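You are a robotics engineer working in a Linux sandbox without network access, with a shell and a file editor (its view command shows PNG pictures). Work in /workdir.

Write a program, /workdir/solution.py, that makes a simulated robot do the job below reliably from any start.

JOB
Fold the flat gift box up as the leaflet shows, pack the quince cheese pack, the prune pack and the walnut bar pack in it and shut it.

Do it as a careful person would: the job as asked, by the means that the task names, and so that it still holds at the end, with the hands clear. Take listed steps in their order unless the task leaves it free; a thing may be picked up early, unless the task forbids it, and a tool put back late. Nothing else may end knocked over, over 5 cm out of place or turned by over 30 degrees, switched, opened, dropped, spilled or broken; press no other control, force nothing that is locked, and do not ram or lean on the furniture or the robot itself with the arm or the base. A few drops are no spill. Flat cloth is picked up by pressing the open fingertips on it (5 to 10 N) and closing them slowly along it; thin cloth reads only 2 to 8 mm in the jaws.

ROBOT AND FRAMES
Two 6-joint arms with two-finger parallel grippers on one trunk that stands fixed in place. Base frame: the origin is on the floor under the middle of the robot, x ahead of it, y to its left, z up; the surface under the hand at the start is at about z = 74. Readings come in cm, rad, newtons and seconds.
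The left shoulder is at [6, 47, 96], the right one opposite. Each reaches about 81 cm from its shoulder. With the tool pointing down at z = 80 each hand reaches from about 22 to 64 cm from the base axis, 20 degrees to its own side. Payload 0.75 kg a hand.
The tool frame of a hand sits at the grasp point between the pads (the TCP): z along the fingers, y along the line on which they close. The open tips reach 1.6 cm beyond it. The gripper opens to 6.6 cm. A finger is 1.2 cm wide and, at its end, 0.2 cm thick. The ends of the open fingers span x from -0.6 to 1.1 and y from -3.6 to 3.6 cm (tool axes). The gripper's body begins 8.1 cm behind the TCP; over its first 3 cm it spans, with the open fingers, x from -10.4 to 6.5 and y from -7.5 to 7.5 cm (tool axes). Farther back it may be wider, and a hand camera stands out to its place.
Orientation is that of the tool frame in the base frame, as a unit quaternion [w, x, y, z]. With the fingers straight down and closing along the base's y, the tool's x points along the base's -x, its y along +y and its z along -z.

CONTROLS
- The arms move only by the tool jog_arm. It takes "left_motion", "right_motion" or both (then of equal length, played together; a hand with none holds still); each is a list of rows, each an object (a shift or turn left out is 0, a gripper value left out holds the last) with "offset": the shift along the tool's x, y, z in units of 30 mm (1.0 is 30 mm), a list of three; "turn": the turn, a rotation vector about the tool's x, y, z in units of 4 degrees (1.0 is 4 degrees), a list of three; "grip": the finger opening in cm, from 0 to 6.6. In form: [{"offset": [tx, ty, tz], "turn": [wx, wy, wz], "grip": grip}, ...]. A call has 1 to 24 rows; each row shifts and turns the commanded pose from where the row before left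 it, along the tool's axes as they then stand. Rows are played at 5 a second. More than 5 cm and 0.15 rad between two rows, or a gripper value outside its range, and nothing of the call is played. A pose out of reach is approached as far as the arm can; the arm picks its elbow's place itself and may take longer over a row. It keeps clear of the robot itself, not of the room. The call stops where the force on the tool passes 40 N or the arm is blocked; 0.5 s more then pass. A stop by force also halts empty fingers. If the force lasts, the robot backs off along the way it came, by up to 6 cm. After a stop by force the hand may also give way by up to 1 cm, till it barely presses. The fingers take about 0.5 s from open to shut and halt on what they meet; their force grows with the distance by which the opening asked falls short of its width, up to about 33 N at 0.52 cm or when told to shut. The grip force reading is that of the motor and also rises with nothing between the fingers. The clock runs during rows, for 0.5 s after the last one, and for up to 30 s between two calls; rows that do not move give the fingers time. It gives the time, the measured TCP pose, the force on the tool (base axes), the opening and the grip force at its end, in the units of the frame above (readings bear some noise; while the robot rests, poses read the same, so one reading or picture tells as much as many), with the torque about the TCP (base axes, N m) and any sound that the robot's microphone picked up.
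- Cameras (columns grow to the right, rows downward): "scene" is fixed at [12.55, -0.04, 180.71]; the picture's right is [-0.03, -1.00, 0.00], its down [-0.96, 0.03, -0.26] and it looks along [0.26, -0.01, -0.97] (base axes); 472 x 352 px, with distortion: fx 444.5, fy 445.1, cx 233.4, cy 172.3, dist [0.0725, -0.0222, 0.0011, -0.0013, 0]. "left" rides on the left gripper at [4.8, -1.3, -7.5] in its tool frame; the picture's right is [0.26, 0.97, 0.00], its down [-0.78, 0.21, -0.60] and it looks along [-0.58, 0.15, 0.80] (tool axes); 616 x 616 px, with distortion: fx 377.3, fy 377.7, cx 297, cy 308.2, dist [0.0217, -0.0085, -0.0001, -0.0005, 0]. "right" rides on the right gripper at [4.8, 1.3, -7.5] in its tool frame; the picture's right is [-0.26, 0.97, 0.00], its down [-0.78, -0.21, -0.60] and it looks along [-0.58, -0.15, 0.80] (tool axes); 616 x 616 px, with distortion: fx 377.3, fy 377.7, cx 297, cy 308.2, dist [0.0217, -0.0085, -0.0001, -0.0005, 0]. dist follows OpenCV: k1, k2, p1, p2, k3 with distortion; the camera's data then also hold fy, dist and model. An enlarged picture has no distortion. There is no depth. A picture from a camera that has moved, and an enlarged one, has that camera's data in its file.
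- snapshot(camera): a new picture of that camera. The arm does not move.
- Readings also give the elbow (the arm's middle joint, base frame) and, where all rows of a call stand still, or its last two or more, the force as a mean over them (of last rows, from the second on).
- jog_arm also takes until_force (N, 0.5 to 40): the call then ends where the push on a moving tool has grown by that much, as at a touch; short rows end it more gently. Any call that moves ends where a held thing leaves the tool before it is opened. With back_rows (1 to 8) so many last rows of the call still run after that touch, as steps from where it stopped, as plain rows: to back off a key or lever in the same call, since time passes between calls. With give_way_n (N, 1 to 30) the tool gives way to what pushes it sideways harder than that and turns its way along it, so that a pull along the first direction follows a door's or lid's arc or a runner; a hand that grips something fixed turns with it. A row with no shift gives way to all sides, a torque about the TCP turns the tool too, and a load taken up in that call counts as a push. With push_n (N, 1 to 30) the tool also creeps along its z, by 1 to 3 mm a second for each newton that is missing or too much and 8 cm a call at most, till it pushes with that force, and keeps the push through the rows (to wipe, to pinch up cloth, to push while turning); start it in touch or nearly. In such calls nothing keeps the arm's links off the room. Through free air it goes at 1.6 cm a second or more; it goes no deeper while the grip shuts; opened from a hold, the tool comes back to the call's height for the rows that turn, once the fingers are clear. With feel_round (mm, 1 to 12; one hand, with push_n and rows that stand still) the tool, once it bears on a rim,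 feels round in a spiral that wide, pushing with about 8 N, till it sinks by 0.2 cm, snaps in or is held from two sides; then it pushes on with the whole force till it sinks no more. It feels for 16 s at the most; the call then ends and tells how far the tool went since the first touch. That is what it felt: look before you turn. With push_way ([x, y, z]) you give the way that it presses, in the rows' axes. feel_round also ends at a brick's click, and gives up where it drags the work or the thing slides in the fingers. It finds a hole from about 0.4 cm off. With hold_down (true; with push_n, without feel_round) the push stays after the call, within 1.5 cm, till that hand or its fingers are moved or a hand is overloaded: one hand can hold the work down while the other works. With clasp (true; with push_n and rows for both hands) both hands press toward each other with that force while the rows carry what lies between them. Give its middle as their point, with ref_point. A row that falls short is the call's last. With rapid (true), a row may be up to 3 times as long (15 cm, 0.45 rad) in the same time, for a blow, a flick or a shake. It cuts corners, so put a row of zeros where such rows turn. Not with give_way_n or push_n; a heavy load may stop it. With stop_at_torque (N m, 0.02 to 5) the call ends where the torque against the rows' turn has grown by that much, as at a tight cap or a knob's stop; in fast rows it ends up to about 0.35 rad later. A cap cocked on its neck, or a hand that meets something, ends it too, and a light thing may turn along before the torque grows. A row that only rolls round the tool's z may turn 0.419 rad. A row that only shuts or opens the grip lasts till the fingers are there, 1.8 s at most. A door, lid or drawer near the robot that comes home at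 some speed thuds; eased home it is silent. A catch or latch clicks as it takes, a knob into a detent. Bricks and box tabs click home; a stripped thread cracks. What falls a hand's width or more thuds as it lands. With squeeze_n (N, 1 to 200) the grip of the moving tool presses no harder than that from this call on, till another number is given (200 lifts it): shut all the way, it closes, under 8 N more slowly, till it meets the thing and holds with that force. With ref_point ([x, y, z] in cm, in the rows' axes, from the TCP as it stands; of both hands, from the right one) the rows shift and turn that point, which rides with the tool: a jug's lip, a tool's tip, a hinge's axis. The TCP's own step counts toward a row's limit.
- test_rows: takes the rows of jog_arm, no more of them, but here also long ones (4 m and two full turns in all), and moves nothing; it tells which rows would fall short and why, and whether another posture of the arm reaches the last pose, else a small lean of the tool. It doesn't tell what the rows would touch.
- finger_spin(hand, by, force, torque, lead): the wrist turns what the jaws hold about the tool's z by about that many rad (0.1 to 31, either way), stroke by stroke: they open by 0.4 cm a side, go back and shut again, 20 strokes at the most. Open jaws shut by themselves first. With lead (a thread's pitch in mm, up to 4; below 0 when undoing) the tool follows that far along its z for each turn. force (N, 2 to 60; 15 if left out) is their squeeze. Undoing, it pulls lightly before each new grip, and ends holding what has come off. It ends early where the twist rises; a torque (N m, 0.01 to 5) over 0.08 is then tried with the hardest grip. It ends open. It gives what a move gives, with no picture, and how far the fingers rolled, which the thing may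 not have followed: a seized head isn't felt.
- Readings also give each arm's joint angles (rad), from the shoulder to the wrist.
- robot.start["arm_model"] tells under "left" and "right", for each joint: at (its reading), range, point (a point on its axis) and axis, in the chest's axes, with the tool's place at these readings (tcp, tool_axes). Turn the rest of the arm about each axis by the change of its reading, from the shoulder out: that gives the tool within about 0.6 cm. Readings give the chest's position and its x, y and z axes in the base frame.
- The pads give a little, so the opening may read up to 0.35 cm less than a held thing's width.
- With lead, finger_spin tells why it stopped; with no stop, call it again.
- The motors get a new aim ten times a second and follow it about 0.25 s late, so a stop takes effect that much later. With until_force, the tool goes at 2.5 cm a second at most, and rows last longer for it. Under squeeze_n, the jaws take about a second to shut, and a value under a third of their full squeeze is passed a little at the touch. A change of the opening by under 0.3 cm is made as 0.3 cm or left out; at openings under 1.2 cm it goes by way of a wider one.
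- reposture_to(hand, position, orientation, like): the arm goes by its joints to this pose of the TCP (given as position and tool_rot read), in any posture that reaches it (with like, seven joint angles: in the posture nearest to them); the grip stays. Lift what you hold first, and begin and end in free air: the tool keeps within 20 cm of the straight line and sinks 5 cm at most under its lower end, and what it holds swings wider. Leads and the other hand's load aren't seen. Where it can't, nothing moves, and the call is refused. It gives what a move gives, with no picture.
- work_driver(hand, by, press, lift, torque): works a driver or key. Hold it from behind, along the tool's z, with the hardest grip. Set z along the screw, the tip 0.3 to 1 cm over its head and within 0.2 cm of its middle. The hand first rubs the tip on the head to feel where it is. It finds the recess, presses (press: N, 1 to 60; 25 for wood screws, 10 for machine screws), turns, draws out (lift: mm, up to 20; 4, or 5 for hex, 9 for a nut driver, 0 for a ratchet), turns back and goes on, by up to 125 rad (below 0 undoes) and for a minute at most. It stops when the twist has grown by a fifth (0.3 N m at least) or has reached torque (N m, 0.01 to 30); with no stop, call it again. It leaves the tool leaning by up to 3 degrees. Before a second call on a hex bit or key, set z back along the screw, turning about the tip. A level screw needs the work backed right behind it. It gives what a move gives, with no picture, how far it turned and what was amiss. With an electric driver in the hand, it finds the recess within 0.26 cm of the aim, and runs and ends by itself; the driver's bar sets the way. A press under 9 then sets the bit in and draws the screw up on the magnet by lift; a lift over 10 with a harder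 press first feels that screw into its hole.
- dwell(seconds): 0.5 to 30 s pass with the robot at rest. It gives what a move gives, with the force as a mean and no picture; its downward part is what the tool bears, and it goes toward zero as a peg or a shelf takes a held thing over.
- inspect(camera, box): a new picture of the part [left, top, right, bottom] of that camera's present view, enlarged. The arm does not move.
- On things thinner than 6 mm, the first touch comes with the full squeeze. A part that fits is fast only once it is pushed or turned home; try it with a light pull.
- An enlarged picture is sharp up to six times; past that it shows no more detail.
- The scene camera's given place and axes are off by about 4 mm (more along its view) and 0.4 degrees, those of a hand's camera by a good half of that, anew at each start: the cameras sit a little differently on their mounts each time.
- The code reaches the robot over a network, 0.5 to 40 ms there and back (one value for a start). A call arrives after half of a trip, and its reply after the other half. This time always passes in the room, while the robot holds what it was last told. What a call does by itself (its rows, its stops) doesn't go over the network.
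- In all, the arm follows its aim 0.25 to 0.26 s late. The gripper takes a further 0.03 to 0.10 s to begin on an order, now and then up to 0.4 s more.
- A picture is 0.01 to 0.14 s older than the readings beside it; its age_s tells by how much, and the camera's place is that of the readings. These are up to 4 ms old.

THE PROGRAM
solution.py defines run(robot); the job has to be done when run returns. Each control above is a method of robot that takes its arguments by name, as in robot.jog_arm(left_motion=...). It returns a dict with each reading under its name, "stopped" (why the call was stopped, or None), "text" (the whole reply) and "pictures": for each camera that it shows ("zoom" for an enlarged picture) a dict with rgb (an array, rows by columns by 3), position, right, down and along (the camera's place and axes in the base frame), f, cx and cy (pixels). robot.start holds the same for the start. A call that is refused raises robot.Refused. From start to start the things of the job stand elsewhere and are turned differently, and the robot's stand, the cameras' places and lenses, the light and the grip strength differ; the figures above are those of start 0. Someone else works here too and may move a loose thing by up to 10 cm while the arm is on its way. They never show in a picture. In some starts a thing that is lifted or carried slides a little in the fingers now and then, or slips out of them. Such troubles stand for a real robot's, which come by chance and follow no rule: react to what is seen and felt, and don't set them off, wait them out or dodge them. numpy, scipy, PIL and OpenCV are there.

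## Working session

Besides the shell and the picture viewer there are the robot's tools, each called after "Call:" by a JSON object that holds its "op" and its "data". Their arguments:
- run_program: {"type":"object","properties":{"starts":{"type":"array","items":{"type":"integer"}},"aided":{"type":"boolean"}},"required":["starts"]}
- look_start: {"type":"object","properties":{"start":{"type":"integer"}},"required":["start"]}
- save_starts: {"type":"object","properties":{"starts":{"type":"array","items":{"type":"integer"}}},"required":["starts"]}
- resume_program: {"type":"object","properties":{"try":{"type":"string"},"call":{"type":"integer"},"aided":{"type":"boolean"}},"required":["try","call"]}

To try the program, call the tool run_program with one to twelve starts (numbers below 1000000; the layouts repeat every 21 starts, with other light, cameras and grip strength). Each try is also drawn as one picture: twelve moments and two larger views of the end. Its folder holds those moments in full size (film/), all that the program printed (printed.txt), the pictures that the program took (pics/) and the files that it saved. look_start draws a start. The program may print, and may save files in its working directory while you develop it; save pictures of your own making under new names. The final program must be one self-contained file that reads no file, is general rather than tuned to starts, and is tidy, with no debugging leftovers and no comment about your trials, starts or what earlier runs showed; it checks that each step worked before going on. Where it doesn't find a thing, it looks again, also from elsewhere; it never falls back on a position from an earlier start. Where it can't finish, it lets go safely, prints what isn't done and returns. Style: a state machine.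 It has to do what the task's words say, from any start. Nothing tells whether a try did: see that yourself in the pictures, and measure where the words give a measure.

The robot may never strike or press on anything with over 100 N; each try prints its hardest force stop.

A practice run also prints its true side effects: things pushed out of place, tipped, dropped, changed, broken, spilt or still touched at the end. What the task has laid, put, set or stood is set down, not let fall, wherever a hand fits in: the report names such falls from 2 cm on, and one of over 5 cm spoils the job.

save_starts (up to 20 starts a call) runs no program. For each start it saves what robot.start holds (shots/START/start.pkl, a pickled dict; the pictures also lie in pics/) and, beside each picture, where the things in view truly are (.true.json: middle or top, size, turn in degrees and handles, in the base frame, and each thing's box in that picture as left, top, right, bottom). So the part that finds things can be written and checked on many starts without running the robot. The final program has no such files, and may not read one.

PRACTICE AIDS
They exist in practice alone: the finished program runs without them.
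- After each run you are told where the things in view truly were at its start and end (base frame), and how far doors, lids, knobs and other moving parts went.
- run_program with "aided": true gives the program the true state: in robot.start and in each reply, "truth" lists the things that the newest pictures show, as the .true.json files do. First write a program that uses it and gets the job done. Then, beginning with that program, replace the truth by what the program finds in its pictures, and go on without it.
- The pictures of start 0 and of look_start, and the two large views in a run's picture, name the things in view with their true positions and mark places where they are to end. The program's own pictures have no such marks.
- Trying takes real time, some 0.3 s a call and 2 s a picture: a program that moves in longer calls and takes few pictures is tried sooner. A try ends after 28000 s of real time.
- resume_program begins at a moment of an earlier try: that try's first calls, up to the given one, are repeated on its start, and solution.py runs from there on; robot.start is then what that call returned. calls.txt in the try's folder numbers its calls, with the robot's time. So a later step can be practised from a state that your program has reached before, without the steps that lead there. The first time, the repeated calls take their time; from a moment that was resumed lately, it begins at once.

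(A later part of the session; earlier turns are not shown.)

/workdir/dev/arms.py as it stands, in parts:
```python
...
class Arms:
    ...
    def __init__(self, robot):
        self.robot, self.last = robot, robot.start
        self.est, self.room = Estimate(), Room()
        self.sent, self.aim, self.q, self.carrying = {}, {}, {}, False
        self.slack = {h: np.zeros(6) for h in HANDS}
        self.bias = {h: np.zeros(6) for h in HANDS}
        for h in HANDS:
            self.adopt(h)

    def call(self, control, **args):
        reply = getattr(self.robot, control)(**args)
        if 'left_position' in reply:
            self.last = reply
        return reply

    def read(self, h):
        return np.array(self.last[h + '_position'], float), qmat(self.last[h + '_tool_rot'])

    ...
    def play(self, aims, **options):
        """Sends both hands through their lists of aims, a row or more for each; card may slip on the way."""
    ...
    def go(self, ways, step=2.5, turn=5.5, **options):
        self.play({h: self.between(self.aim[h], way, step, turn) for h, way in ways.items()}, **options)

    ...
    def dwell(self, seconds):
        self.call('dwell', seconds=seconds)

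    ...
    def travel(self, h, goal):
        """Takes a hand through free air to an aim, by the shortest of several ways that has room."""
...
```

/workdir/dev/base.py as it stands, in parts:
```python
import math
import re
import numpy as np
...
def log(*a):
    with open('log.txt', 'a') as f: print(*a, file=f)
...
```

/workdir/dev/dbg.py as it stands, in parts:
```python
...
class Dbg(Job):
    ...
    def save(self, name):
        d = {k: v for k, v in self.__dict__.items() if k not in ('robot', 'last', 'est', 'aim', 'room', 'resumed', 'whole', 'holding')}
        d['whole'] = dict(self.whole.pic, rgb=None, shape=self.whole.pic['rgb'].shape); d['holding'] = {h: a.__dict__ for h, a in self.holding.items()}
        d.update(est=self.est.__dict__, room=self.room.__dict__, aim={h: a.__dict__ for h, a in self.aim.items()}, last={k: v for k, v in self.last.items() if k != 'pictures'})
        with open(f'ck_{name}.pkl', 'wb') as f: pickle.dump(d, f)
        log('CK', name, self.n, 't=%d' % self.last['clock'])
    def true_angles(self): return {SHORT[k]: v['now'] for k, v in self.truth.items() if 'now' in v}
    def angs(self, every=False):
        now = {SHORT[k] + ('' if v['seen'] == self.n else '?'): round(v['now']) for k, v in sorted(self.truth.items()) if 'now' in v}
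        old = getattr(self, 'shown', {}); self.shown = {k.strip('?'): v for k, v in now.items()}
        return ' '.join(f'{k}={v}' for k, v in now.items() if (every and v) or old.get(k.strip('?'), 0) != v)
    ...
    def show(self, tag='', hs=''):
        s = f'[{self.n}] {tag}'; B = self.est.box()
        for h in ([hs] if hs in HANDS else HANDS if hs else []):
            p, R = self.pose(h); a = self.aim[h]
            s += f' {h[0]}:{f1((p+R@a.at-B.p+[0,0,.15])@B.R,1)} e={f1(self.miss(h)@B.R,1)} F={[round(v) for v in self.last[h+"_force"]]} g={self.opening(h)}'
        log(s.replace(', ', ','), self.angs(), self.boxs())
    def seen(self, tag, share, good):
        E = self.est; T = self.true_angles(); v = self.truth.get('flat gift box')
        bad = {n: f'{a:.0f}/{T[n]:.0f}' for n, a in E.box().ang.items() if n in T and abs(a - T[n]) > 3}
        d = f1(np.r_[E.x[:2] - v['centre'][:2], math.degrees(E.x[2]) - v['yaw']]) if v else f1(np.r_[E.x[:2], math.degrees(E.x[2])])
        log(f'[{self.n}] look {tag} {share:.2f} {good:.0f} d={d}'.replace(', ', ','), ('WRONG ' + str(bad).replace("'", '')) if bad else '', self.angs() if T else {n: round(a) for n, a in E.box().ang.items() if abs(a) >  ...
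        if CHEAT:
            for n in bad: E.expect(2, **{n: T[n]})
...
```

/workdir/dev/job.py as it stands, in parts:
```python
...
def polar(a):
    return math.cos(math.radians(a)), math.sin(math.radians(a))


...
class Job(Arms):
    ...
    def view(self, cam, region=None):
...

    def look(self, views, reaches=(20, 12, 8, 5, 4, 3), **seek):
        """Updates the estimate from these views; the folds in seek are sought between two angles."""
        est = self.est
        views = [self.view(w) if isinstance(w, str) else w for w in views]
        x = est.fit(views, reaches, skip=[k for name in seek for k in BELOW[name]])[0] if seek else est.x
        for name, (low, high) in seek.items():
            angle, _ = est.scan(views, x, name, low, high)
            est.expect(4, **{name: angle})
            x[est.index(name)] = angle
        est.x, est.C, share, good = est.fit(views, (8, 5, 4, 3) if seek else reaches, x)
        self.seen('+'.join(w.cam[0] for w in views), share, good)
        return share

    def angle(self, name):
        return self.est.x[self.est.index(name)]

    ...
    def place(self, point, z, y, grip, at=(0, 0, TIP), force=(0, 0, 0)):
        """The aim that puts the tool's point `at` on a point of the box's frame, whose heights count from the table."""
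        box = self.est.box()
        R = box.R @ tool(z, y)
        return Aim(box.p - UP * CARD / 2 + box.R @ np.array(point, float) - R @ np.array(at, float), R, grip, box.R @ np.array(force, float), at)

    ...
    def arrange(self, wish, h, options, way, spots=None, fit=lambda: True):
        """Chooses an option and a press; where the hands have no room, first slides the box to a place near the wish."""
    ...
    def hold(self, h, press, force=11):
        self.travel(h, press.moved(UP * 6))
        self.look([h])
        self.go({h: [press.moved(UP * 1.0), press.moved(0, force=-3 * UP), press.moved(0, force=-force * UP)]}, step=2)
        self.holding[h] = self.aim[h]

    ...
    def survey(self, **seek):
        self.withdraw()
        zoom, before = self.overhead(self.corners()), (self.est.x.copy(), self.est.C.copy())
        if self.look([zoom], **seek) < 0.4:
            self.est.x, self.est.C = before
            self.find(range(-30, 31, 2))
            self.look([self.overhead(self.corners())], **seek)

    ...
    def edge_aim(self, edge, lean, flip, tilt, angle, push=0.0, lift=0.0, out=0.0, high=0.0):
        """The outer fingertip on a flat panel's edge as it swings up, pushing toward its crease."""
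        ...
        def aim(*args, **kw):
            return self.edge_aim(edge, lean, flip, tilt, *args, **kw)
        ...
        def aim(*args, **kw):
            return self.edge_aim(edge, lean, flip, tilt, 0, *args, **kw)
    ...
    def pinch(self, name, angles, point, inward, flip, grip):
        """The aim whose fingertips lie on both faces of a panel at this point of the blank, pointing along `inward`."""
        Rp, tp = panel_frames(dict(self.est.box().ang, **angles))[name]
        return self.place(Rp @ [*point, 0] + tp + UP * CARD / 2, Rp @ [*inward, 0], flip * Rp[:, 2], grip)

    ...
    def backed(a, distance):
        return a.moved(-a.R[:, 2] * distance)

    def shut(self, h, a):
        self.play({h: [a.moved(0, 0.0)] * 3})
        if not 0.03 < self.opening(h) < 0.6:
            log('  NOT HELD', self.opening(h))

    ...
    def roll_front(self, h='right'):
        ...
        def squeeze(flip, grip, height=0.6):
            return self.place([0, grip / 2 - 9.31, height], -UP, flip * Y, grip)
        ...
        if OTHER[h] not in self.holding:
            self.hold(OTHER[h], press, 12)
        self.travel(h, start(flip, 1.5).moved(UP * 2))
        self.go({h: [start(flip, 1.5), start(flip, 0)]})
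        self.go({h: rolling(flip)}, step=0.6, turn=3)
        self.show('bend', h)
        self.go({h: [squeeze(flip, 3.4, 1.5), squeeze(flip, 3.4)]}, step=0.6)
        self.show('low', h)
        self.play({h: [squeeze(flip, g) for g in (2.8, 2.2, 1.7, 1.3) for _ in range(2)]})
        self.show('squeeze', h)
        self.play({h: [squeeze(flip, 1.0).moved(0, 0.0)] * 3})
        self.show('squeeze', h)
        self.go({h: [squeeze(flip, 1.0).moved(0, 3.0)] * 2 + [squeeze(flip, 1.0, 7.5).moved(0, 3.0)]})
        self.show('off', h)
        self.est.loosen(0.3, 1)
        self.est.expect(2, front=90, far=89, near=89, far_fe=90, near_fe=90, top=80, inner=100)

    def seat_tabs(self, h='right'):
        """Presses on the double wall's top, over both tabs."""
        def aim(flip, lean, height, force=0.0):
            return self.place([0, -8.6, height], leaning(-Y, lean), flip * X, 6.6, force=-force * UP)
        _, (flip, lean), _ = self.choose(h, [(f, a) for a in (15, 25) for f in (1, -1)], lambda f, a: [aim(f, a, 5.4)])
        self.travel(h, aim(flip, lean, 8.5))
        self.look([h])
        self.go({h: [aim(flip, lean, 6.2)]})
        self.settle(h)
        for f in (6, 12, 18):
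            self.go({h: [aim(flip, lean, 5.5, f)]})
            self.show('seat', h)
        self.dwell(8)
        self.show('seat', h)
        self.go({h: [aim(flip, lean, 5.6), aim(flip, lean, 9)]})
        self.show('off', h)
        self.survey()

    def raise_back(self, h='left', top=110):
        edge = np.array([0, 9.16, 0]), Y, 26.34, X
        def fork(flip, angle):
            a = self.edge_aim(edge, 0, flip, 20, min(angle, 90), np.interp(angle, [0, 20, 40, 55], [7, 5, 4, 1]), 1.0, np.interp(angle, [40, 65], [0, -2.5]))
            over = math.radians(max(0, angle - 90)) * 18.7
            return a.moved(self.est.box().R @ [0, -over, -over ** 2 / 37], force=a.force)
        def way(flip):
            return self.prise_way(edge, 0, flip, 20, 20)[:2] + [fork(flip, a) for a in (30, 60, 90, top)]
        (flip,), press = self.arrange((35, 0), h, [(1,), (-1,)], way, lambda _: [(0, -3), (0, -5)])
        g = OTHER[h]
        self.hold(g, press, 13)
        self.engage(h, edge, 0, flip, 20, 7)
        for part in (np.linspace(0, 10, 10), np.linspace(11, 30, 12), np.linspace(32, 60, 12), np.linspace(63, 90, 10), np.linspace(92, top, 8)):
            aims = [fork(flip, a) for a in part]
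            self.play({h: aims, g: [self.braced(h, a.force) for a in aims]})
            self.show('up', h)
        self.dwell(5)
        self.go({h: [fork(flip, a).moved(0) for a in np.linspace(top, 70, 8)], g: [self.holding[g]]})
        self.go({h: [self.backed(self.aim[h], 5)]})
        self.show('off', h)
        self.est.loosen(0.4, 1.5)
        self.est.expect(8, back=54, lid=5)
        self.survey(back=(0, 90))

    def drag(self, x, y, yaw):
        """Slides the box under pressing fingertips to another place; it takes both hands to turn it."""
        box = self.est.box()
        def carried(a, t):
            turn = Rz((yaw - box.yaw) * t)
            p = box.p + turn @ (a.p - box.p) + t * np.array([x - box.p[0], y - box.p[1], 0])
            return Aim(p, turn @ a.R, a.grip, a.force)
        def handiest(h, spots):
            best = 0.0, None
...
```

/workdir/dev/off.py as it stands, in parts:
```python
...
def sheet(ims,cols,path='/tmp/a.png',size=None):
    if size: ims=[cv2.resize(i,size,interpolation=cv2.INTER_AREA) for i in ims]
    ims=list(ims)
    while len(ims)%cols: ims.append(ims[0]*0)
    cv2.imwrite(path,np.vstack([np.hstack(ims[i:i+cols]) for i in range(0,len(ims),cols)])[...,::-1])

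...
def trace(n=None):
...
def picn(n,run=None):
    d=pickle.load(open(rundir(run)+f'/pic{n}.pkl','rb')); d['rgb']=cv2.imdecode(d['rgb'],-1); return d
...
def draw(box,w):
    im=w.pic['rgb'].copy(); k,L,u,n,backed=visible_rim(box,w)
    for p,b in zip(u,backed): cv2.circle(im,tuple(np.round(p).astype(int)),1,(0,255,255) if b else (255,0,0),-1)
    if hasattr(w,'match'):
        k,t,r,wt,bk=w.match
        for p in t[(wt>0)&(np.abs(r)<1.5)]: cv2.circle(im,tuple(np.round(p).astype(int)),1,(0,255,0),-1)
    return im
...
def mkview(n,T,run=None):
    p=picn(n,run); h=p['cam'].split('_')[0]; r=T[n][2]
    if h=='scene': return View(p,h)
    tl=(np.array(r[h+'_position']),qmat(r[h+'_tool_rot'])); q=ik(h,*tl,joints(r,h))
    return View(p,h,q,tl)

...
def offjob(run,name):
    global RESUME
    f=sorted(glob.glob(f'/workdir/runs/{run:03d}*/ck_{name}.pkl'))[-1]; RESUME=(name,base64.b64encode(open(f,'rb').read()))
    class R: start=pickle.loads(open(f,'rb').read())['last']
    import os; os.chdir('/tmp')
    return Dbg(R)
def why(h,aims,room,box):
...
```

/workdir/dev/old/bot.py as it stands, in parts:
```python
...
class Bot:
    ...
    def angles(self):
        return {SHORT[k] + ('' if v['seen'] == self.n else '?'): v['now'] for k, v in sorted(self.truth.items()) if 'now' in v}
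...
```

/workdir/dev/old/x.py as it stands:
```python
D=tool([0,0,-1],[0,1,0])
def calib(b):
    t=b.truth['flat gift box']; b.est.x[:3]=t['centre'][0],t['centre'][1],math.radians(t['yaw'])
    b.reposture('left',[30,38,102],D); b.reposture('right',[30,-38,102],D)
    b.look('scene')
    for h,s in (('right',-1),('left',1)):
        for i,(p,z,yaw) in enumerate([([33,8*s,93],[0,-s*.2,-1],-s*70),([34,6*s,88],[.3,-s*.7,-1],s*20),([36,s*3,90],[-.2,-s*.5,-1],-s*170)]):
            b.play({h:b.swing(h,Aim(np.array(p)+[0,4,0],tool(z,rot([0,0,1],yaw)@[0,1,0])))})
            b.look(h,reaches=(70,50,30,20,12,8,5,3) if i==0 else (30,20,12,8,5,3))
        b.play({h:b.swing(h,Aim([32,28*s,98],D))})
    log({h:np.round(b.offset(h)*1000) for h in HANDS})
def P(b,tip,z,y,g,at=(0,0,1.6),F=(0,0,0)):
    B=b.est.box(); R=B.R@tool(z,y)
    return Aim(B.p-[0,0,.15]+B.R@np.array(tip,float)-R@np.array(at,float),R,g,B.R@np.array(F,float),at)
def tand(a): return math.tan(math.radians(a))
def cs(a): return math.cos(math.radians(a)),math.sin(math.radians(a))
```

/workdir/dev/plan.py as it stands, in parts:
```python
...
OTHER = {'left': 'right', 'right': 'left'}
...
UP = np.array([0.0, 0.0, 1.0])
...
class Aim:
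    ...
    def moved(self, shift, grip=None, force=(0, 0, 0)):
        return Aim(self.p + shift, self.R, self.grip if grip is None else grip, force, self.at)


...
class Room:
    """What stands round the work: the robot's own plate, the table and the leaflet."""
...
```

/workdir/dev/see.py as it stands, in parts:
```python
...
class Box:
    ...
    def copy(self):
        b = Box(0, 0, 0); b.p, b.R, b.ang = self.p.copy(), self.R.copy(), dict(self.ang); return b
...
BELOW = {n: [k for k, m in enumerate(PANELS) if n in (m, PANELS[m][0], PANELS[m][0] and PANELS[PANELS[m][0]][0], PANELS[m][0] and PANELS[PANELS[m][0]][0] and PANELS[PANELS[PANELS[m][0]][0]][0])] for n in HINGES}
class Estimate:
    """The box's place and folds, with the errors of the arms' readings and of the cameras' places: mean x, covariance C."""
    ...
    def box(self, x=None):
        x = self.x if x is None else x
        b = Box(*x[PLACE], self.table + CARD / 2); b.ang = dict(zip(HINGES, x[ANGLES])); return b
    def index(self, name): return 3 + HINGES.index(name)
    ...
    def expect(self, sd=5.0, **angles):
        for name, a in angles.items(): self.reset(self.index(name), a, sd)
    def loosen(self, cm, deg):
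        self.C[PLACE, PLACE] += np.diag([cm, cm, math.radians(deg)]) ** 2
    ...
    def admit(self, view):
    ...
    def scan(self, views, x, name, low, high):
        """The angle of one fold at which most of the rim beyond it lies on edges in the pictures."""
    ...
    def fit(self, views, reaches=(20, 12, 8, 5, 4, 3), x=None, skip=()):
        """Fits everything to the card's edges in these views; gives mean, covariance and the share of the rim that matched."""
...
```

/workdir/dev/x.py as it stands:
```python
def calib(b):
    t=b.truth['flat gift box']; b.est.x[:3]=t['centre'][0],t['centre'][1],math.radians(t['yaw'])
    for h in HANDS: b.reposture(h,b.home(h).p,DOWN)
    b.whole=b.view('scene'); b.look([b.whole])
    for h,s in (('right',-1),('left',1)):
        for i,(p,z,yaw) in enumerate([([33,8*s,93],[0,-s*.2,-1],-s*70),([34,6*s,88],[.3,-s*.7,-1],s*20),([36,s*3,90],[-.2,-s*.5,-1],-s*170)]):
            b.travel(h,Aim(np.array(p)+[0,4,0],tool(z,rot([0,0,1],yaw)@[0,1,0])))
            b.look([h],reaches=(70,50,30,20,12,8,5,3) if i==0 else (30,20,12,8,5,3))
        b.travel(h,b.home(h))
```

```bash
cd /workdir/dev; ./l; ./v w460
```

```text
   choose right 0.8 (1,) [-0.0, 5.0, 0.4, 0.4, -0.1, -0.9]
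[221] bend r:[0.0,-7.1,2.1] e=[0.0,-0.9,-0.6] F=[-6,-7,4] g=3.26 front=88 inner=63 near_fe=90 near=89 far_fe=90 far=89 top=91 
[222] low r:[0.1,-7.8,0.9] e=[0.1,-0.2,0.3] F=[-3,-7,8] g=3.33 front=90 inner=56 near=90 far=90 top=95 
[223] squeeze r:[0.2,-8.7,0.9] e=[0.2,-0.1,0.3] F=[1,2,0] g=1.41 front=89 inner=102 far=89 top=71 
[224] squeeze r:[0.2,-8.9,0.9] e=[0.2,-0.1,0.3] F=[6,9,1] g=0.85 front=90 inner=110 top=70 box=35.4,5.2,-2
[225] off r:[0.1,-9.3,7.1] e=[0.1,-0.5,-0.4] F=[0,0,-4] g=3.03 inner=109 
[227] look r 0.61 74 d=[-0.1,-0.6,-0.5] WRONG {top: 79/70, inner: 99/109}  
[231] seat r:[-0.0,-8.8,5.4] e=[-0.0,-0.2,-0.1] F=[1,0,15] g=6.55 top=69 
[232] seat r:[-0.0,-8.8,5.4] e=[-0.0,-0.2,-0.1] F=[0,-1,24] g=6.55  
[233] seat r:[-0.0,-8.8,5.4] e=[-0.0,-0.2,-0.1] F=[-1,1,30] g=6.55 inner=108 top=70 
[234] seat r:[-0.0,-8.9,5.4] e=[-0.0,-0.3,-0.1] F=[1,1,28] g=6.55  box=35.4,5.1,-2
[235] off r:[0.2,-8.8,9.0] e=[0.2,-0.2,-0.0] F=[1,1,-6] g=6.59  
[239] look s 0.54 253 d=[-0.1,-0.5,-0.5] WRONG {far_fe: 90/85, near_fe: 90/86, front: 89/51, top: 70/50, inner: 109/64} front=51 inner=64 near_fe?=86 near=89 far_fe?=85 far?=87 top=50 
CK tray 239 t=571
   choose left 0.3 (1,) [0.0, -5.0, 0.3, -0.1, 0.2, -1.0]
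   place (np.float64(0.8726843679263101), (np.float64(41.0), np.float64(0.0), 0.2617993877991494))
[241] look r 0.45 44 d=[-0.1,-0.5,-0.5]   
[244] look l 0.96 49 d=[-0.1,-0.5,-0.5]  front=49 inner=66 top=52 
[247] dragged l:[-0.6,16.4,0.6] e=[0.4,0.8,0.0] F=[-2,8,10] g=4.96 r:[6.7,-7.0,0.4] e=[-1.6,1.1,-0.1] F=[-10,-2,8] g=4.96 front=40 inner=62 near_fe=84 near=88 far_wing=1 top=48 box=40.2,1.0,12
[252] look s 0.71 355 d=[-0.2,-0.9,-0.8] WRONG {front: 49/40} inner=61 box=40.3,0.9,12
   choose left 1.1 (1,) [0.0, -3.0, 0.4, 0.4, -0.1, -0.9]
[254] look r 0.16 15 d=[-0.2,-0.9,-0.8]  far_fe=84 
[257] look l 0.15 9 d=[-0.2,-0.9,-0.8]   
[259] look l 0.08 4 d=[-0.2,-0.9,-0.8]   
[260] down l:[-0.2,36.2,0.2] e=[-0.2,-0.0,0.1] F=[-4,5,19] g=6.59  
[262] in l:[-0.0,35.6,0.3] e=[-0.0,0.1,0.2] F=[-6,7,4] g=6.59  box=40.3,0.9,11
[263] up l:[-0.0,33.9,5.2] e=[-0.0,-1.2,0.6] F=[0,1,-7] g=6.59  box=40.3,1.0,11
[264] up l:[-0.3,31.1,13.6] e=[-0.3,-0.9,0.4] F=[1,1,-7] g=6.59  
[265] up l:[-0.3,21.0,21.2] e=[-0.3,-0.4,0.1] F=[-6,5,-2] g=6.59  
[266] up l:[-0.3,9.0,23.8] e=[-0.3,-0.2,-0.1] F=[-8,9,-3] g=6.59  
[267] up l:[-0.3,2.4,22.7] e=[-0.3,-0.2,-0.0] F=[-11,13,-4] g=6.59  
[270] off l:[0.1,19.1,27.3] e=[0.1,0.0,0.2] F=[0,0,-4] g=6.59  
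[274] look s 0.83 418 d=[-0.3,-0.5,0.2]   
CK back 274 t=668
/workdir/runs/030_start5 [227, 239, 241, 244, 252, 254, 257, 259, 274]
```

```bash
cd /workdir/dev; python3 - <<'E'
s=open('job.py').read()
old=s[s.index("        self.play({h: [squeeze(flip, g) for g in (2.8"):s.index("        self.go({h: [squeeze(flip, 1.0).moved(0, 3.0)] * 2")]
new='''        self.save('low')
        self.play({h: [squeeze(flip, g) for g in (2.8, 2.2, 1.7) for _ in range(2)]})
        self.show('squeeze', h)
        for n, f in ((12, 0), (12, 8), (12, 15), (6, 15), (6, 0), (6, 15)):
            self.play({h: [squeeze(flip, 1.0).moved(0, 0.0, -f * UP)] * 8}, squeeze_n=n)
            self.show(f'squeeze {n} {f} {self.last["right_grasp_force"]} {self.fine()}', h)
'''
s=s.replace(old,new).replace("            self.show('seat', h)\n","            self.show('seat ' + self.fine(), h)\n")
open('job.py','w').write(s)
s=open('dbg.py').read()
s=s.replace("    def angs(self","    def fine(self, names=('front', 'top', 'inner')):\n        T = self.true_angles(); return '/'.join(str(T.get(n)) for n in names)\n    def angs(self")
open('dbg.py','w').write(s)
E
cat > e1.py <<'E'
CHEAT=True
def run(robot):
    b = Dbg(robot); b.room.least_y=-2.0
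    b.roll_front(); b.seat_tabs(); b.save('tray')
E
./mk x.py e1.py 27 top
```

```text
resume 027_start5 call 218
```

Call:
{"op": "resume_program", "data": {"try": "027_start5", "call": 218, "aided": true}}

```text
start 5: the program ran to its end; ended at 583 s after 26 calls; force stops 0; side effects: none; picture: runs/031_start5/film.png
truly, at the start (base frame, cm): flat gift box middle [33.8, 5.1, 74.1], turned -8.0 degrees; quince cheese pack middle [29.9, -26.1, 75.1], turned -164.0 degrees; flat gift box inside top [33.8, 5.3, 74.3], turned -8.0 degrees; prune pack middle [32.3, -41.4, 75.1], turned -73.0 degrees; walnut bar pack middle [42.2, -21.0, 75.0], turned 80.0 degrees; flat gift box front wall middle [32.1, -6.5, 74.1], turned to -0.0 degrees (shut 90.0, open 0.0); flat gift box wall top middle [31.7, -9.3, 74.1], turned to -0.0 degrees (shut 90.0, open 0.0); flat gift box left front ear middle [21.0, -4.9, 74.1], turned to -0.0 degrees (shut 90.0, open 0.0); flat gift box left side middle [22.6, 6.7, 74.1], turned to 0.0 degrees (shut 90.0, open 0.0); flat gift box inner wall middle [31.3, -12.1, 74.1], turned to 0.0 degrees (shut 90.0, open 0.0); flat gift box right front ear middle [43.2, -8.1, 74.1], turned to -0.0 degrees (shut 90.0, open 0.0); flat gift box right side middle [44.9, 3.6, 74.1], turned to 0.0 degrees (shut 90.0, open 0.0); flat gift box back wall middle [35.4, 16.8, 74.1], turned to -0.0 degrees (shut 90.0, open 0.0); flat gift box left back ear middle [24.3, 18.3, 74.1], turned to 0.0 degrees (shut 90.0, open 0.0); flat gift box right back ear middle [46.5, 15.1, 74.1], turned to 0.0 degrees (shut 90.0, open 0.0); flat gift box lid middle [37.0, 27.9, 74.1], turned to 0.0 degrees (shut 90.0, open 0.0)
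truly, at the end (base frame, cm): flat gift box middle [35.4, 5.0, 74.1], turned -3.0 degrees; quince cheese pack middle [29.9, -26.1, 75.1], turned -164.0 degrees; flat gift box inside top [35.4, 5.2, 74.3], turned -3.0 degrees; prune pack middle [32.3, -41.4, 75.1], turned -73.0 degrees; walnut bar pack middle [42.2, -21.0, 75.0], turned 80.0 degrees; flat gift box lid flap middle [36.8, 38.6, 74.2], turned to 0.1 degrees (shut 90.0, open 0.0); flat gift box lid middle [36.4, 27.9, 74.2], turned to -0.1 degrees (shut 90.0, open 0.0); flat gift box left lid wing middle [26.2, 28.7, 74.2], turned to 0.2 degrees (shut 90.0, open 0.0); flat gift box right lid wing middle [46.6, 27.8, 74.2], turned to 0.2 degrees (shut 90.0, open 0.0); flat gift box left back ear middle [29.9, 14.4, 76.8], turned to 82.5 degrees (shut 90.0, open 0.0); flat gift box back wall middle [35.9, 16.7, 74.2], turned to 0.1 degrees (shut 90.0, open 0.0); flat gift box right back ear middle [41.7, 13.8, 76.8], turned to 84.4 degrees (shut 90.0, open 0.0); flat gift box wall top middle [34.8, -7.5, 78.3], turned to 51.9 degrees (shut 90.0, open 0.0); flat gift box inner wall middle [34.9, -5.1, 79.5], turned to 59.0 degrees (shut 90.0, open 0.0); flat gift box front wall middle [34.9, -5.9, 76.1], turned to 48.4 degrees (shut 90.0, open 0.0); flat gift box left side middle [26.6, 5.4, 76.7], turned to 88.6 degrees (shut 90.0, open 0.0)
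truly, parts that move: flat gift box front wall turns from 90 (shut) to 0 (open) degrees: -0 at the start, -0 to 90 on the way, 48.4 at the end; flat gift box wall top turns from 90 (shut) to 0 (open) degrees: -0 at the start, -0 to 96.8 on the way, 51.9 at the end; flat gift box left front ear turns from 90 (shut) to 0 (open) degrees: -0 at the start, -0 to 89.6 on the way, 85.9 at the end; flat gift box left side turns from 90 (shut) to 0 (open) degrees: 0 at the start, 0 to 90.8 on the way, 88.6 at the end; flat gift box inner wall turns from 90 (shut) to 0 (open) degrees: 0 at the start, 0 to 101 on the way, 59 at the end; flat gift box right front ear turns from 90 (shut) to 0 (open) degrees: -0 at the start, -0 to 90.3 on the way, 84.8 at the end; flat gift box right side turns from 90 (shut) to 0 (open) degrees: 0 at the start, 0 to 90.8 on the way, 87.4 at the end; flat gift box back wall turns from 90 (shut) to 0 (open) degrees: -0 at the start, -0 to 0.2 on the way, 0.1 at the end
```

```bash
cd /workdir/dev; ./l
```

```text
   choose right 0.8 (1,) [-0.0, 5.0, 0.4, 0.4, -0.1, -0.9]
[221] bend r:[0.1,-7.1,2.1] e=[0.1,-0.9,-0.5] F=[-6,-7,4] g=3.26 front=89 inner=59 near_fe=90 near=90 far_fe=90 far=90 top=95 
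[222] low r:[0.1,-7.8,0.8] e=[0.1,-0.2,0.2] F=[-5,-11,7] g=3.29 front=90 inner=54 top=97 
CK low 222 t=537
[223] squeeze r:[0.2,-8.4,0.8] e=[0.2,0.1,0.2] F=[6,9,0] g=1.96 front=89 inner=84 top=82 box=35.4,5.2,-2
[224] squeeze 12 0 10.6 88.9/76.7/92.7 r:[0.2,-8.5,0.8] e=[0.2,0.3,0.2] F=[6,9,0] g=1.7 inner=93 top=77 
[225] squeeze 12 8 10.7 89.0/74.7/96.0 r:[0.2,-8.6,0.8] e=[0.2,0.2,0.2] F=[5,9,7] g=1.63 inner=96 top=75 box=35.4,5.1,-2
[226] squeeze 12 15 9.8 89.1/74.3/96.8 r:[0.2,-8.6,0.8] e=[0.2,0.2,0.2] F=[6,11,16] g=1.59 inner=97 top=74 
[227] squeeze 6 15 7.2 89.1/73.9/97.5 r:[0.1,-8.6,0.6] e=[0.1,0.2,-0.0] F=[9,14,14] g=1.63 inner=98 
[228] squeeze 6 0 4.1 89.3/72.0/100.8 r:[0.0,-8.8,0.7] e=[0.0,0.0,0.1] F=[-3,-3,0] g=1.52 inner=101 top=72 box=35.4,5.0,-2
[229] squeeze 6 15 4.6 89.3/72.0/101.0 r:[-0.2,-8.8,0.1] e=[-0.2,0.0,-0.5] F=[6,12,10] g=1.52  
[230] off r:[0.2,-9.1,7.2] e=[0.2,-0.3,-0.3] F=[1,2,-6] g=2.96 front=51 inner=59 near_fe=86 near=89 far_fe=85 far=88 top=52 
[232] look r 0.27 36 d=[-0.1,-0.2,-0.4] WRONG {far_fe: 90/85, near_fe: 90/86, front: 90/51, top: 80/52, inner: 100/59} far=87 
[236] seat 50.0/55.7/65.8 r:[-0.2,-8.6,5.3] e=[-0.2,-0.0,-0.2] F=[3,3,12] g=6.59 front=50 inner=66 near_fe=87 near=90 far_fe=87 far=90 top=56 
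[237] seat 50.0/55.7/66.0 r:[-0.2,-8.6,5.3] e=[-0.2,-0.0,-0.2] F=[7,6,21] g=6.59 near_fe=88 far_fe=88 
[238] seat 49.9/55.7/66.1 r:[-0.2,-8.6,5.2] e=[-0.2,-0.0,-0.3] F=[3,3,27] g=6.59  
[239] seat r:[-0.1,-8.7,5.2] e=[-0.1,-0.1,-0.3] F=[2,1,30] g=6.59 front=49 near=91 far=91 
[240] off r:[-0.1,-8.7,8.7] e=[-0.1,-0.1,-0.3] F=[1,0,-4] g=6.59 front=48 inner=59 near_fe=86 near=89 far_fe=85 far=87 top=52 
[244] look s 0.73 374 d=[-0.2,-0.4,0.3]   box=35.4,5.0,-3
CK tray 244 t=582
```

```bash
cd /workdir/dev; python3 - <<'E'
s=open('job.py').read()
s=s.replace("[(f, a) for a in (15, 25) for f in (1, -1)]","[(f, a) for a in (0, 5) for f in (1, -1)]").replace("[0, -8.6, height], leaning","[0, -8.45, height], leaning")
open('job.py','w').write(s)
E
cat > e1.py <<'E'
CHEAT=True
def run(robot):
    b = Dbg(robot); b.room.least_y=-2.0; self=b; h='right'; flip=1
    def squeeze(flip, grip, height=0.6):
        return self.place([0, grip / 2 - 9.31, height], -UP, flip * Y, grip)
    self.play({h: [squeeze(flip, g) for g in (2.8, 2.2, 1.7, 1.3) for _ in range(2)]})
    self.show('squeeze', h)
    for n, f in ((200, 0), (12, 0), (7, 0), (7, 8), (7, 15), (4, 15)):
        self.play({h: [squeeze(flip, 1.0, .9).moved(0, 0.0, -f * UP)] * 5}, squeeze_n=n)
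        self.show(f'squeeze {n} {f} {self.last["right_grasp_force"]} {self.fine()}', h)
    self.go({h: [squeeze(flip, 1.0).moved(0, 3.0)] * 2 + [squeeze(flip, 1.0, 7.5).moved(0, 3.0)]}, squeeze_n=200)
    self.show('off '+self.fine(), h)
    self.est.loosen(0.3, 1)
    self.est.expect(2, front=90, far=89, near=89, far_fe=90, near_fe=90, top=80, inner=100)
    b.seat_tabs(); log(b.fine()); b.save('tray')
E
./mk x.py e1.py 31 low
```

```text
resume 031_start5 call 222
```

Call:
{"op": "resume_program", "data": {"try": "031_start5", "call": 222, "aided": true}}

```text
start 5: the program ran to its end; ended at 579 s after 23 calls; force stops 0; side effects: none; picture: runs/032_start5/film.png
truly, at the start (base frame, cm): flat gift box middle [33.8, 5.1, 74.1], turned -8.0 degrees; quince cheese pack middle [29.9, -26.1, 75.1], turned -164.0 degrees; flat gift box inside top [33.8, 5.3, 74.3], turned -8.0 degrees; prune pack middle [32.3, -41.4, 75.1], turned -73.0 degrees; walnut bar pack middle [42.2, -21.0, 75.0], turned 80.0 degrees; flat gift box front wall middle [32.1, -6.5, 74.1], turned to -0.0 degrees (shut 90.0, open 0.0); flat gift box wall top middle [31.7, -9.3, 74.1], turned to -0.0 degrees (shut 90.0, open 0.0); flat gift box left front ear middle [21.0, -4.9, 74.1], turned to -0.0 degrees (shut 90.0, open 0.0); flat gift box left side middle [22.6, 6.7, 74.1], turned to 0.0 degrees (shut 90.0, open 0.0); flat gift box inner wall middle [31.3, -12.1, 74.1], turned to 0.0 degrees (shut 90.0, open 0.0); flat gift box right front ear middle [43.2, -8.1, 74.1], turned to -0.0 degrees (shut 90.0, open 0.0); flat gift box right side middle [44.9, 3.6, 74.1], turned to 0.0 degrees (shut 90.0, open 0.0); flat gift box back wall middle [35.4, 16.8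, 74.1], turned to -0.0 degrees (shut 90.0, open 0.0); flat gift box left back ear middle [24.3, 18.3, 74.1], turned to 0.0 degrees (shut 90.0, open 0.0); flat gift box right back ear middle [46.5, 15.1, 74.1], turned to 0.0 degrees (shut 90.0, open 0.0); flat gift box lid middle [37.0, 27.9, 74.1], turned to 0.0 degrees (shut 90.0, open 0.0)
truly, at the end (base frame, cm): flat gift box middle [35.3, 4.9, 74.1], turned -2.0 degrees; quince cheese pack middle [29.9, -26.1, 75.1], turned -164.0 degrees; flat gift box inside top [35.3, 5.0, 74.3], turned -2.0 degrees; prune pack middle [32.3, -41.4, 75.1], turned -73.0 degrees; walnut bar pack middle [42.2, -21.0, 75.0], turned 80.0 degrees; flat gift box lid flap middle [36.7, 38.5, 74.2], turned to 0.1 degrees (shut 90.0, open 0.0); flat gift box lid middle [36.2, 27.8, 74.1], turned to -0.0 degrees (shut 90.0, open 0.0); flat gift box left lid wing middle [26.1, 28.5, 74.2], turned to 0.2 degrees (shut 90.0, open 0.0); flat gift box right lid wing middle [46.4, 27.7, 74.2], turned to 0.2 degrees (shut 90.0, open 0.0); flat gift box left back ear middle [29.9, 14.3, 76.7], turned to 82.4 degrees (shut 90.0, open 0.0); flat gift box back wall middle [35.8, 16.6, 74.1], turned to 0.0 degrees (shut 90.0, open 0.0); flat gift box right back ear middle [41.5, 13.7, 76.7], turned to 84.2 degrees (shut 90.0, open 0.0); flat gift box wall top middle [35.0, -4.0, 79.2], turned to 94.2 degrees (shut 90.0, open 0.0); flat gift box front wall middle [35.0, -4.3, 76.7], turned to 89.5 degrees (shut 90.0, open 0.0); flat gift box inner wall middle [35.0, -3.6, 76.7], turned to 85.0 degrees (shut 90.0, open 0.0); flat gift box right front ear middle [40.7, -4.2, 76.7], turned to 89.6 degrees (shut 90.0, open 0.0)
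truly, parts that move: flat gift box front wall turns from 90 (shut) to 0 (open) degrees: -0 at the start, -0 to 90.5 on the way, 89.5 at the end; flat gift box wall top turns from 90 (shut) to 0 (open) degrees: -0 at the start, -0 to 96.8 on the way, 94.2 at the end; flat gift box left front ear turns from 90 (shut) to 0 (open) degrees: -0 at the start, -0 to 90.1 on the way, 89.6 at the end; flat gift box left side turns from 90 (shut) to 0 (open) degrees: 0 at the start, 0 to 90 on the way, 89.7 at the end; flat gift box inner wall turns from 90 (shut) to 0 (open) degrees: 0 at the start, 0 to 102.3 on the way, 85 at the end; flat gift box right front ear turns from 90 (shut) to 0 (open) degrees: -0 at the start, -0 to 90.3 on the way, 89.6 at the end; flat gift box right side turns from 90 (shut) to 0 (open) degrees: 0 at the start, 0 to 90 on the way, 89.7 at the end; flat gift box back wall turns from 90 (shut) to 0 (open) degrees: -0 at the start, -0 to 0.9 on the way, 0 at the end
```

```bash
cd /workdir/dev; ./l
```

```text
  STOP 223 stopped in row 8 (right hand): the held thing left the tool; the commanded pose is now the measured one
[224] squeeze r:[0.4,-8.7,1.1] e=[0.4,-0.1,0.5] F=[-1,-5,0] g=1.41 inner=102 far=89 top=77 box=35.5,5.1,-2
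[225] squeeze 200 0 33.5 89.7/78.3/102.1 r:[0.4,-8.9,1.3] e=[0.4,-0.0,0.4] F=[10,13,-9] g=0.81 back=1 top=78 box=35.6,5.2,-2 tilt 1
[226] squeeze 12 0 14.2 89.7/78.2/102.2 r:[0.4,-8.9,1.4] e=[0.4,-0.0,0.5] F=[10,13,-9] g=0.85  
[227] squeeze 7 0 7.2 89.7/78.0/102.3 r:[0.4,-8.9,1.4] e=[0.4,-0.1,0.5] F=[9,12,-8] g=0.89  box=35.5,5.2,-2 tilt 1
[228] squeeze 7 8 7.6 89.7/79.1/101.2 r:[0.2,-9.1,1.2] e=[0.2,-0.3,0.3] F=[3,3,1] g=0.89 back=0 inner=101 top=79 box=35.4,5.0,-2
  SOUND 229 click, click
[229] squeeze 7 15 7.6 89.6/81.0/99.5 r:[0.1,-9.2,1.1] e=[0.1,-0.4,0.2] F=[-1,-3,9] g=0.89 inner=100 top=81 box=35.3,4.9,-2
[230] squeeze 4 15 4.2 89.6/81.0/99.4 r:[0.1,-9.2,1.0] e=[0.1,-0.4,0.1] F=[2,3,8] g=0.93 inner=99 
[231] off 89.5/80.7/98.4 r:[0.4,-8.7,8.6] e=[0.4,0.1,1.1] F=[0,0,-5] g=3.03 inner=98 
[233] look r 0.70 101 d=[-0.1,-0.5,-0.7]   
[237] seat 90.5/85.5/93.7 r:[-0.3,-8.6,5.3] e=[-0.3,-0.1,-0.2] F=[0,2,12] g=6.55 inner=94 top=86 
[238] seat 90.5/89.8/89.4 r:[-0.3,-8.5,5.2] e=[-0.3,-0.1,-0.3] F=[-3,-2,19] g=6.55 inner=89 top=90 
[239] seat 90.5/92.0/87.2 r:[-0.3,-8.5,5.2] e=[-0.3,-0.1,-0.3] F=[1,2,28] g=6.55 inner=87 top=92 
[240] seat r:[-0.2,-8.6,5.2] e=[-0.2,-0.1,-0.3] F=[1,1,27] g=6.55 inner=85 far=90 top=94 
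[241] off r:[-0.1,-8.3,9.2] e=[-0.1,0.1,0.2] F=[0,1,-6] g=6.59  
[245] look s 0.66 335 d=[-0.2,-0.5,-0.6] WRONG {top: 79/94, inner: 99/85}  
89.5/94.2/85.0
CK tray 245 t=579
```

```bash
cd /workdir/dev; python3 - <<'E'
exec(open('off.py').read())
for t in trace():
    if t[0]==229: print([(k,v) for k,v in t[2].items() if not k.startswith(('left','right','truth','text','chest'))])
T={t[0]:t for t in trace(30)}
ims=[]
for n in (244,257,259):
    p=picn(n,30); w=mkview(n,T,30); E=Estimate(); E.__dict__.update(p['est']); E.admit(w); ims.append(draw(E.box(),w))
sheet(ims,3)
E
```

```text
[('stopped', None), ('clock', 549.9), ('heard', 'click, click')]
```

View /tmp/a.png

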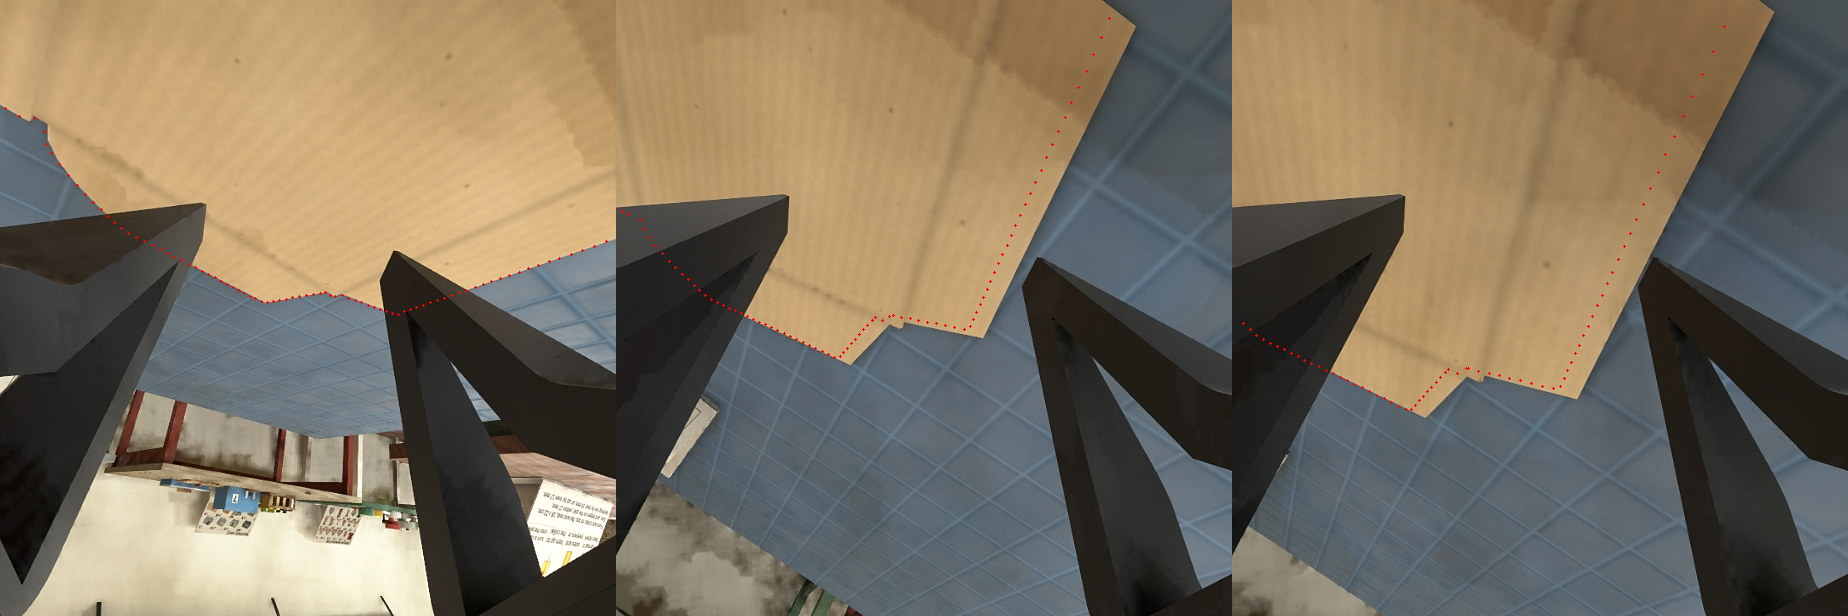

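```bash
cd /workdir/dev; python3 - <<'E'
s=open('job.py').read()
old=s[s.index("    def look(self"):s.index("    def angle(self")]
new='''    def look(self, views, **seek):
        """Updates the estimate from these views; the folds in seek are sought between two angles."""
        views = [self.view(w) if isinstance(w, str) else w for w in views]
        best = None
        for slack, reaches in ((0.08, (20, 12, 8, 5, 4, 3)), (0.7, (60, 40, 25, 15, 8, 5, 3))):
            est = copy.deepcopy(self.est)
            est.loosen(slack, 2 * slack)
            x = est.fit(views, reaches, skip=[k for name in seek for k in BELOW[name]])[0] if seek else est.x
            for name, (low, high) in seek.items():
                angle, _ = est.scan(views, x, name, low, high)
                est.expect(4, **{name: angle})
                x[est.index(name)] = angle
            est.x, est.C, share, good = est.fit(views, (8, 5, 4, 3) if seek else reaches, x)
            if best is None or good > 1.2 * best[1] + 5:
                best = share, good, est
            if share > 0.6:
                break
        share, good, est = best
        if share > 0.25:
            self.est = est
        self.seen('+'.join(w.cam[0] for w in views) + ('*' if slack > .5 else ''), share, good)
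        return share

'''
s=s.replace(old,new)
old=s[s.index("        self.save('low')"):s.index("    def seat_tabs")]
new='''        self.play({h: [squeeze(flip, g) for g in (2.8, 2.2, 1.7, 1.3) for _ in range(2)]})
        self.clicks = 0
        for n, f in ((200, 0), (7, 0), (7, 8), (7, 16)):
            self.play({h: [squeeze(flip, 1.0, 0.9).moved(0, 0.0, -f * UP)] * 4}, squeeze_n=n)
            self.show(f'squeeze {n} {f} {self.fine()}', h)
        self.go({h: [squeeze(flip, 1.0).moved(0, 3.0)] * 2 + [squeeze(flip, 1.0, 7.5).moved(0, 3.0)]}, squeeze_n=200)
        self.est.loosen(0.3, 1)
        self.est.expect(2, front=90, far=89, near=89, far_fe=90, near_fe=90, top=80, inner=100)

'''
s=s.replace(old,new)
old=s[s.index("        for f in (6, 12, 18):"):s.index("    def raise_back")]
new='''        self.go({h: [aim(flip, lean, 5.5, 4)]})
        self.go({h: [aim(flip, lean, 5.5, 10)]})
        self.dwell(2)
        self.show('seat ' + self.fine(), h)
        self.go({h: [aim(flip, lean, 5.6), aim(flip, lean, 9)]})
        self.est.expect(2, top=88, inner=91)
        self.survey()

'''
s=s.replace(old,new)
open('job.py','w').write(s)
s=open('arms.py').read()
s=s.replace("            self.last = reply\n","            self.last = reply\n        self.clicks += str(reply.get('heard')).count('click')\n").replace("        self.est, self.room = Estimate(), Room()\n","        self.est, self.room, self.clicks = Estimate(), Room(), 0\n")
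open('arms.py','w').write(s)
s=open('base.py').read().replace("import math\n","import copy\nimport math\n"); open('base.py','w').write(s)
s=open('x.py').read().replace(",reaches=(70,50,30,20,12,8,5,3) if i==0 else (30,20,12,8,5,3)",""); open('x.py','w').write(s)
E
cat > /tmp/t.py <<'E'
exec(open('/workdir/dev/off.py').read())
b=offjob(32,'tray'); self=b; h='left'
edge = np.array([0, 9.16, 0]), Y, 26.34, X
for flip in (1,-1):
  for lean in (0,-15):
    print(flip,lean); why(h,[self.edge_aim(edge,lean,flip,20,a,out=o) for a,o in ((0,1),(30,0),(60,-2),(90,-2.5))],b.room,b.est.box())
E
python3 /tmp/t.py
```

```text
1 0
  ease 3.5 plate 13.2(ball 12) leaflet 18.5 box 8.2 [0.06, 0.38, 2.26, 0.65, 0.6, -0.54] [36.7, 38.3, 76.7]
  ease 7.0 plate 16.0(ball 12) leaflet 22.1 box 19.8 [0.21, 0.03, 2.15, 0.43, 0.95, -0.09] [36.5, 33.8, 89.9]
  ease 8.6 plate 20.5(ball 0) leaflet 23.0 box 27.6 [0.51, 0.01, 1.88, 0.35, 1.11, 0.33] [36.0, 23.1, 97.8]
  ease 9.4 plate 21.2(ball 0) leaflet 22.0 box 26.4 [0.78, 0.21, 1.52, 0.28, 1.19, 0.65] [35.4, 11.0, 100.5]
1 -15
  ease 0.9 plate 10.7(ball 12) leaflet 22.5 box 7.1 [0.07, 0.3, 2.47, 1.29, 0.34, -1.25] [36.0, 38.3, 76.6]
  ease 3.9 plate 13.0(ball 12) leaflet 26.1 box 19.6 [0.25, -0.12, 2.35, 0.48, 0.64, -0.19] [35.8, 33.8, 89.8]
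  ease 5.7 plate 18.3(ball 12) leaflet 27.0 box 26.3 [0.6, -0.13, 2.06, 0.21, 0.82, 0.4] [35.3, 23.1, 97.7]
  ease 6.8 plate 20.3(ball 12) leaflet 26.1 box 26.0 [0.88, 0.09, 1.7, 0.05, 0.93, 0.76] [34.8, 11.0, 100.5]
-1 0
  ease 3.5 plate 9.1(ball 13) leaflet 21.4 box 8.2 [0.06, 0.38, 2.26, 0.65, 0.6, 2.6] [36.7, 38.3, 76.7]
  ease -0.9 plate 14.5(ball 13) leaflet 25.0 box 19.8 [0.21, 0.03, 2.15, 0.43, 0.95, 3.05] [36.5, 33.8, 89.9]
  ease -6.0 plate 20.5(ball 4) leaflet 25.9 box 27.6 [0.51, 0.01, 1.88, 0.35, 1.11, 3.48] [36.0, 23.1, 97.8]
  ease -9.9 plate 21.2(ball 4) leaflet 24.9 box 26.4 [0.78, 0.21, 1.52, 0.28, 1.19, 3.8] [35.4, 11.0, 100.5]
-1 -15
  ease 0.9 plate 5.9(ball 13) leaflet 24.4 box 8.0 [0.07, 0.3, 2.47, 1.29, 0.34, 1.89] [36.0, 38.3, 76.6]
  ease 0.3 plate 10.5(ball 13) leaflet 28.0 box 19.6 [0.25, -0.12, 2.35, 0.48, 0.64, 2.95] [35.8, 33.8, 89.8]
  ease -6.8 plate 17.2(ball 13) leaflet 28.9 box 27.0 [0.6, -0.13, 2.06, 0.21, 0.82, 3.54] [35.3, 23.1, 97.7]
  ease -11.2 plate 19.5(ball 13) leaflet 27.9 box 26.0 [0.88, 0.09, 1.7, 0.05, 0.93, 3.91] [34.8, 11.0, 100.5]
```

```bash
cd /workdir/dev; python3 - <<'E'
s=open('job.py').read()
new='''    def fold_wing(self, name, top=115, h='left'):
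        s = 1 if name == 'far_wing' else -1
        def aim(slant, flip, angle, grip=0.0):
            c, n = polar(slant)
            return self.pinch(name, {name: angle}, (s * (11.2 - 0.8 * n), 27.2), (-s * n, -c), flip, grip)
        def way(slant, flip):
            return [self.backed(aim(slant, flip, a, 4.5), 6)] + [aim(slant, flip, b) for b in np.linspace(a, top, 6)]
        a = self.angle(name)
        (slant, flip), press = self.arrange((35, 0), h, [(b, f) for b in (20, 35, 10) for f in (1, -1)], way, lambda *_: [(0, -3), (0, -5)])
        if OTHER[h] not in self.holding:
            self.hold(OTHER[h], press, 13)
        self.travel(h, self.backed(aim(slant, flip, a, 4.5), 6))
        self.look([h])
        self.go({h: [aim(slant, flip, a, 4.5)]}, step=1.5)
        self.shut(h, self.aim[h])
        self.show('shut', h)
        self.go({h: [aim(slant, flip, b) for b in np.linspace(a, top, 20)]}, turn=7)
        self.show('wing', h)
        self.dwell(6)
        loose = aim(slant, flip, 0.58 * top, 3.0)
        self.go({h: [aim(slant, flip, b) for b in np.linspace(top, 0.58 * top, 8)] + [loose, loose, self.backed(loose, 7)]}, turn=7)
        self.est.loosen(0.3, 1)
        self.est.expect(6, **{name: 0.58 * top, 'back': self.angle('back')})
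        self.look([h])

    def fold_flap(self, top=120, h='left'):
        def aim(slant, flip, back, angle, grip=0.0):
            c, n = polar(slant)
            return self.pinch('flap', {'back': back, 'flap': angle}, (0, 33.3), (n, -c), flip, grip)
        def turning(slant, flip, n):
            return [aim(slant, flip, b + (10 - b) * min(1, 1.3 * t), a + (top - a) * t) for t in np.linspace(0, 1, n)]
        def way(slant, flip):
            return [self.backed(aim(slant, flip, b, a, 4.5), 6)] + turning(slant, flip, 6) + [aim(slant, flip, 45, 0.58 * top)]
        a, b = self.angle('flap'), self.angle('back')
        (slant, flip), press = self.arrange((35, 0), h, [(n, f) for n in (15, 30, 0) for f in (1, -1)], way, lambda *_: [(0, -3), (0, -5)])
        if OTHER[h] not in self.holding:
            self.hold(OTHER[h], press, 13)
        self.travel(h, self.backed(aim(slant, flip, b, a, 4.5), 6))
        self.look([h])
        b = self.angle('back')
        self.go({h: [aim(slant, flip, b, a, 4.5)]}, step=1.5)
        self.shut(h, self.aim[h])
        self.show('shut', h)
        self.go({h: turning(slant, flip, 22)}, turn=7)
        self.show('flap', h)
        self.dwell(6)
        loose = aim(slant, flip, 45, 0.58 * top, 4.0)
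        self.go({h: [aim(slant, flip, 10 + 35 * t, top * (1 - 0.42 * t)) for t in np.linspace(0, 1, 9)] + [loose, loose, self.backed(loose, 6)]}, turn=7)
        self.est.loosen(0.3, 1)
        self.est.expect(6, flap=0.58 * top, back=40)
        self.survey(back=(10, 70))

    def drag(self'''
s=s.replace("    def drag(self",new)
open('job.py','w').write(s)
E
cat > e1.py <<'E'
CHEAT=True
def run(robot):
    b = Dbg(robot); b.room.least_y=-4.0
    b.raise_back(); b.save('back')
    b.fold_wing('far_wing'); b.save('far_wing')
    b.fold_wing('near_wing'); b.save('near_wing')
    b.fold_flap(); b.save('flap')
E
./mk x.py e1.py 32 tray
```

```text
resume 032_start5 call 245
```

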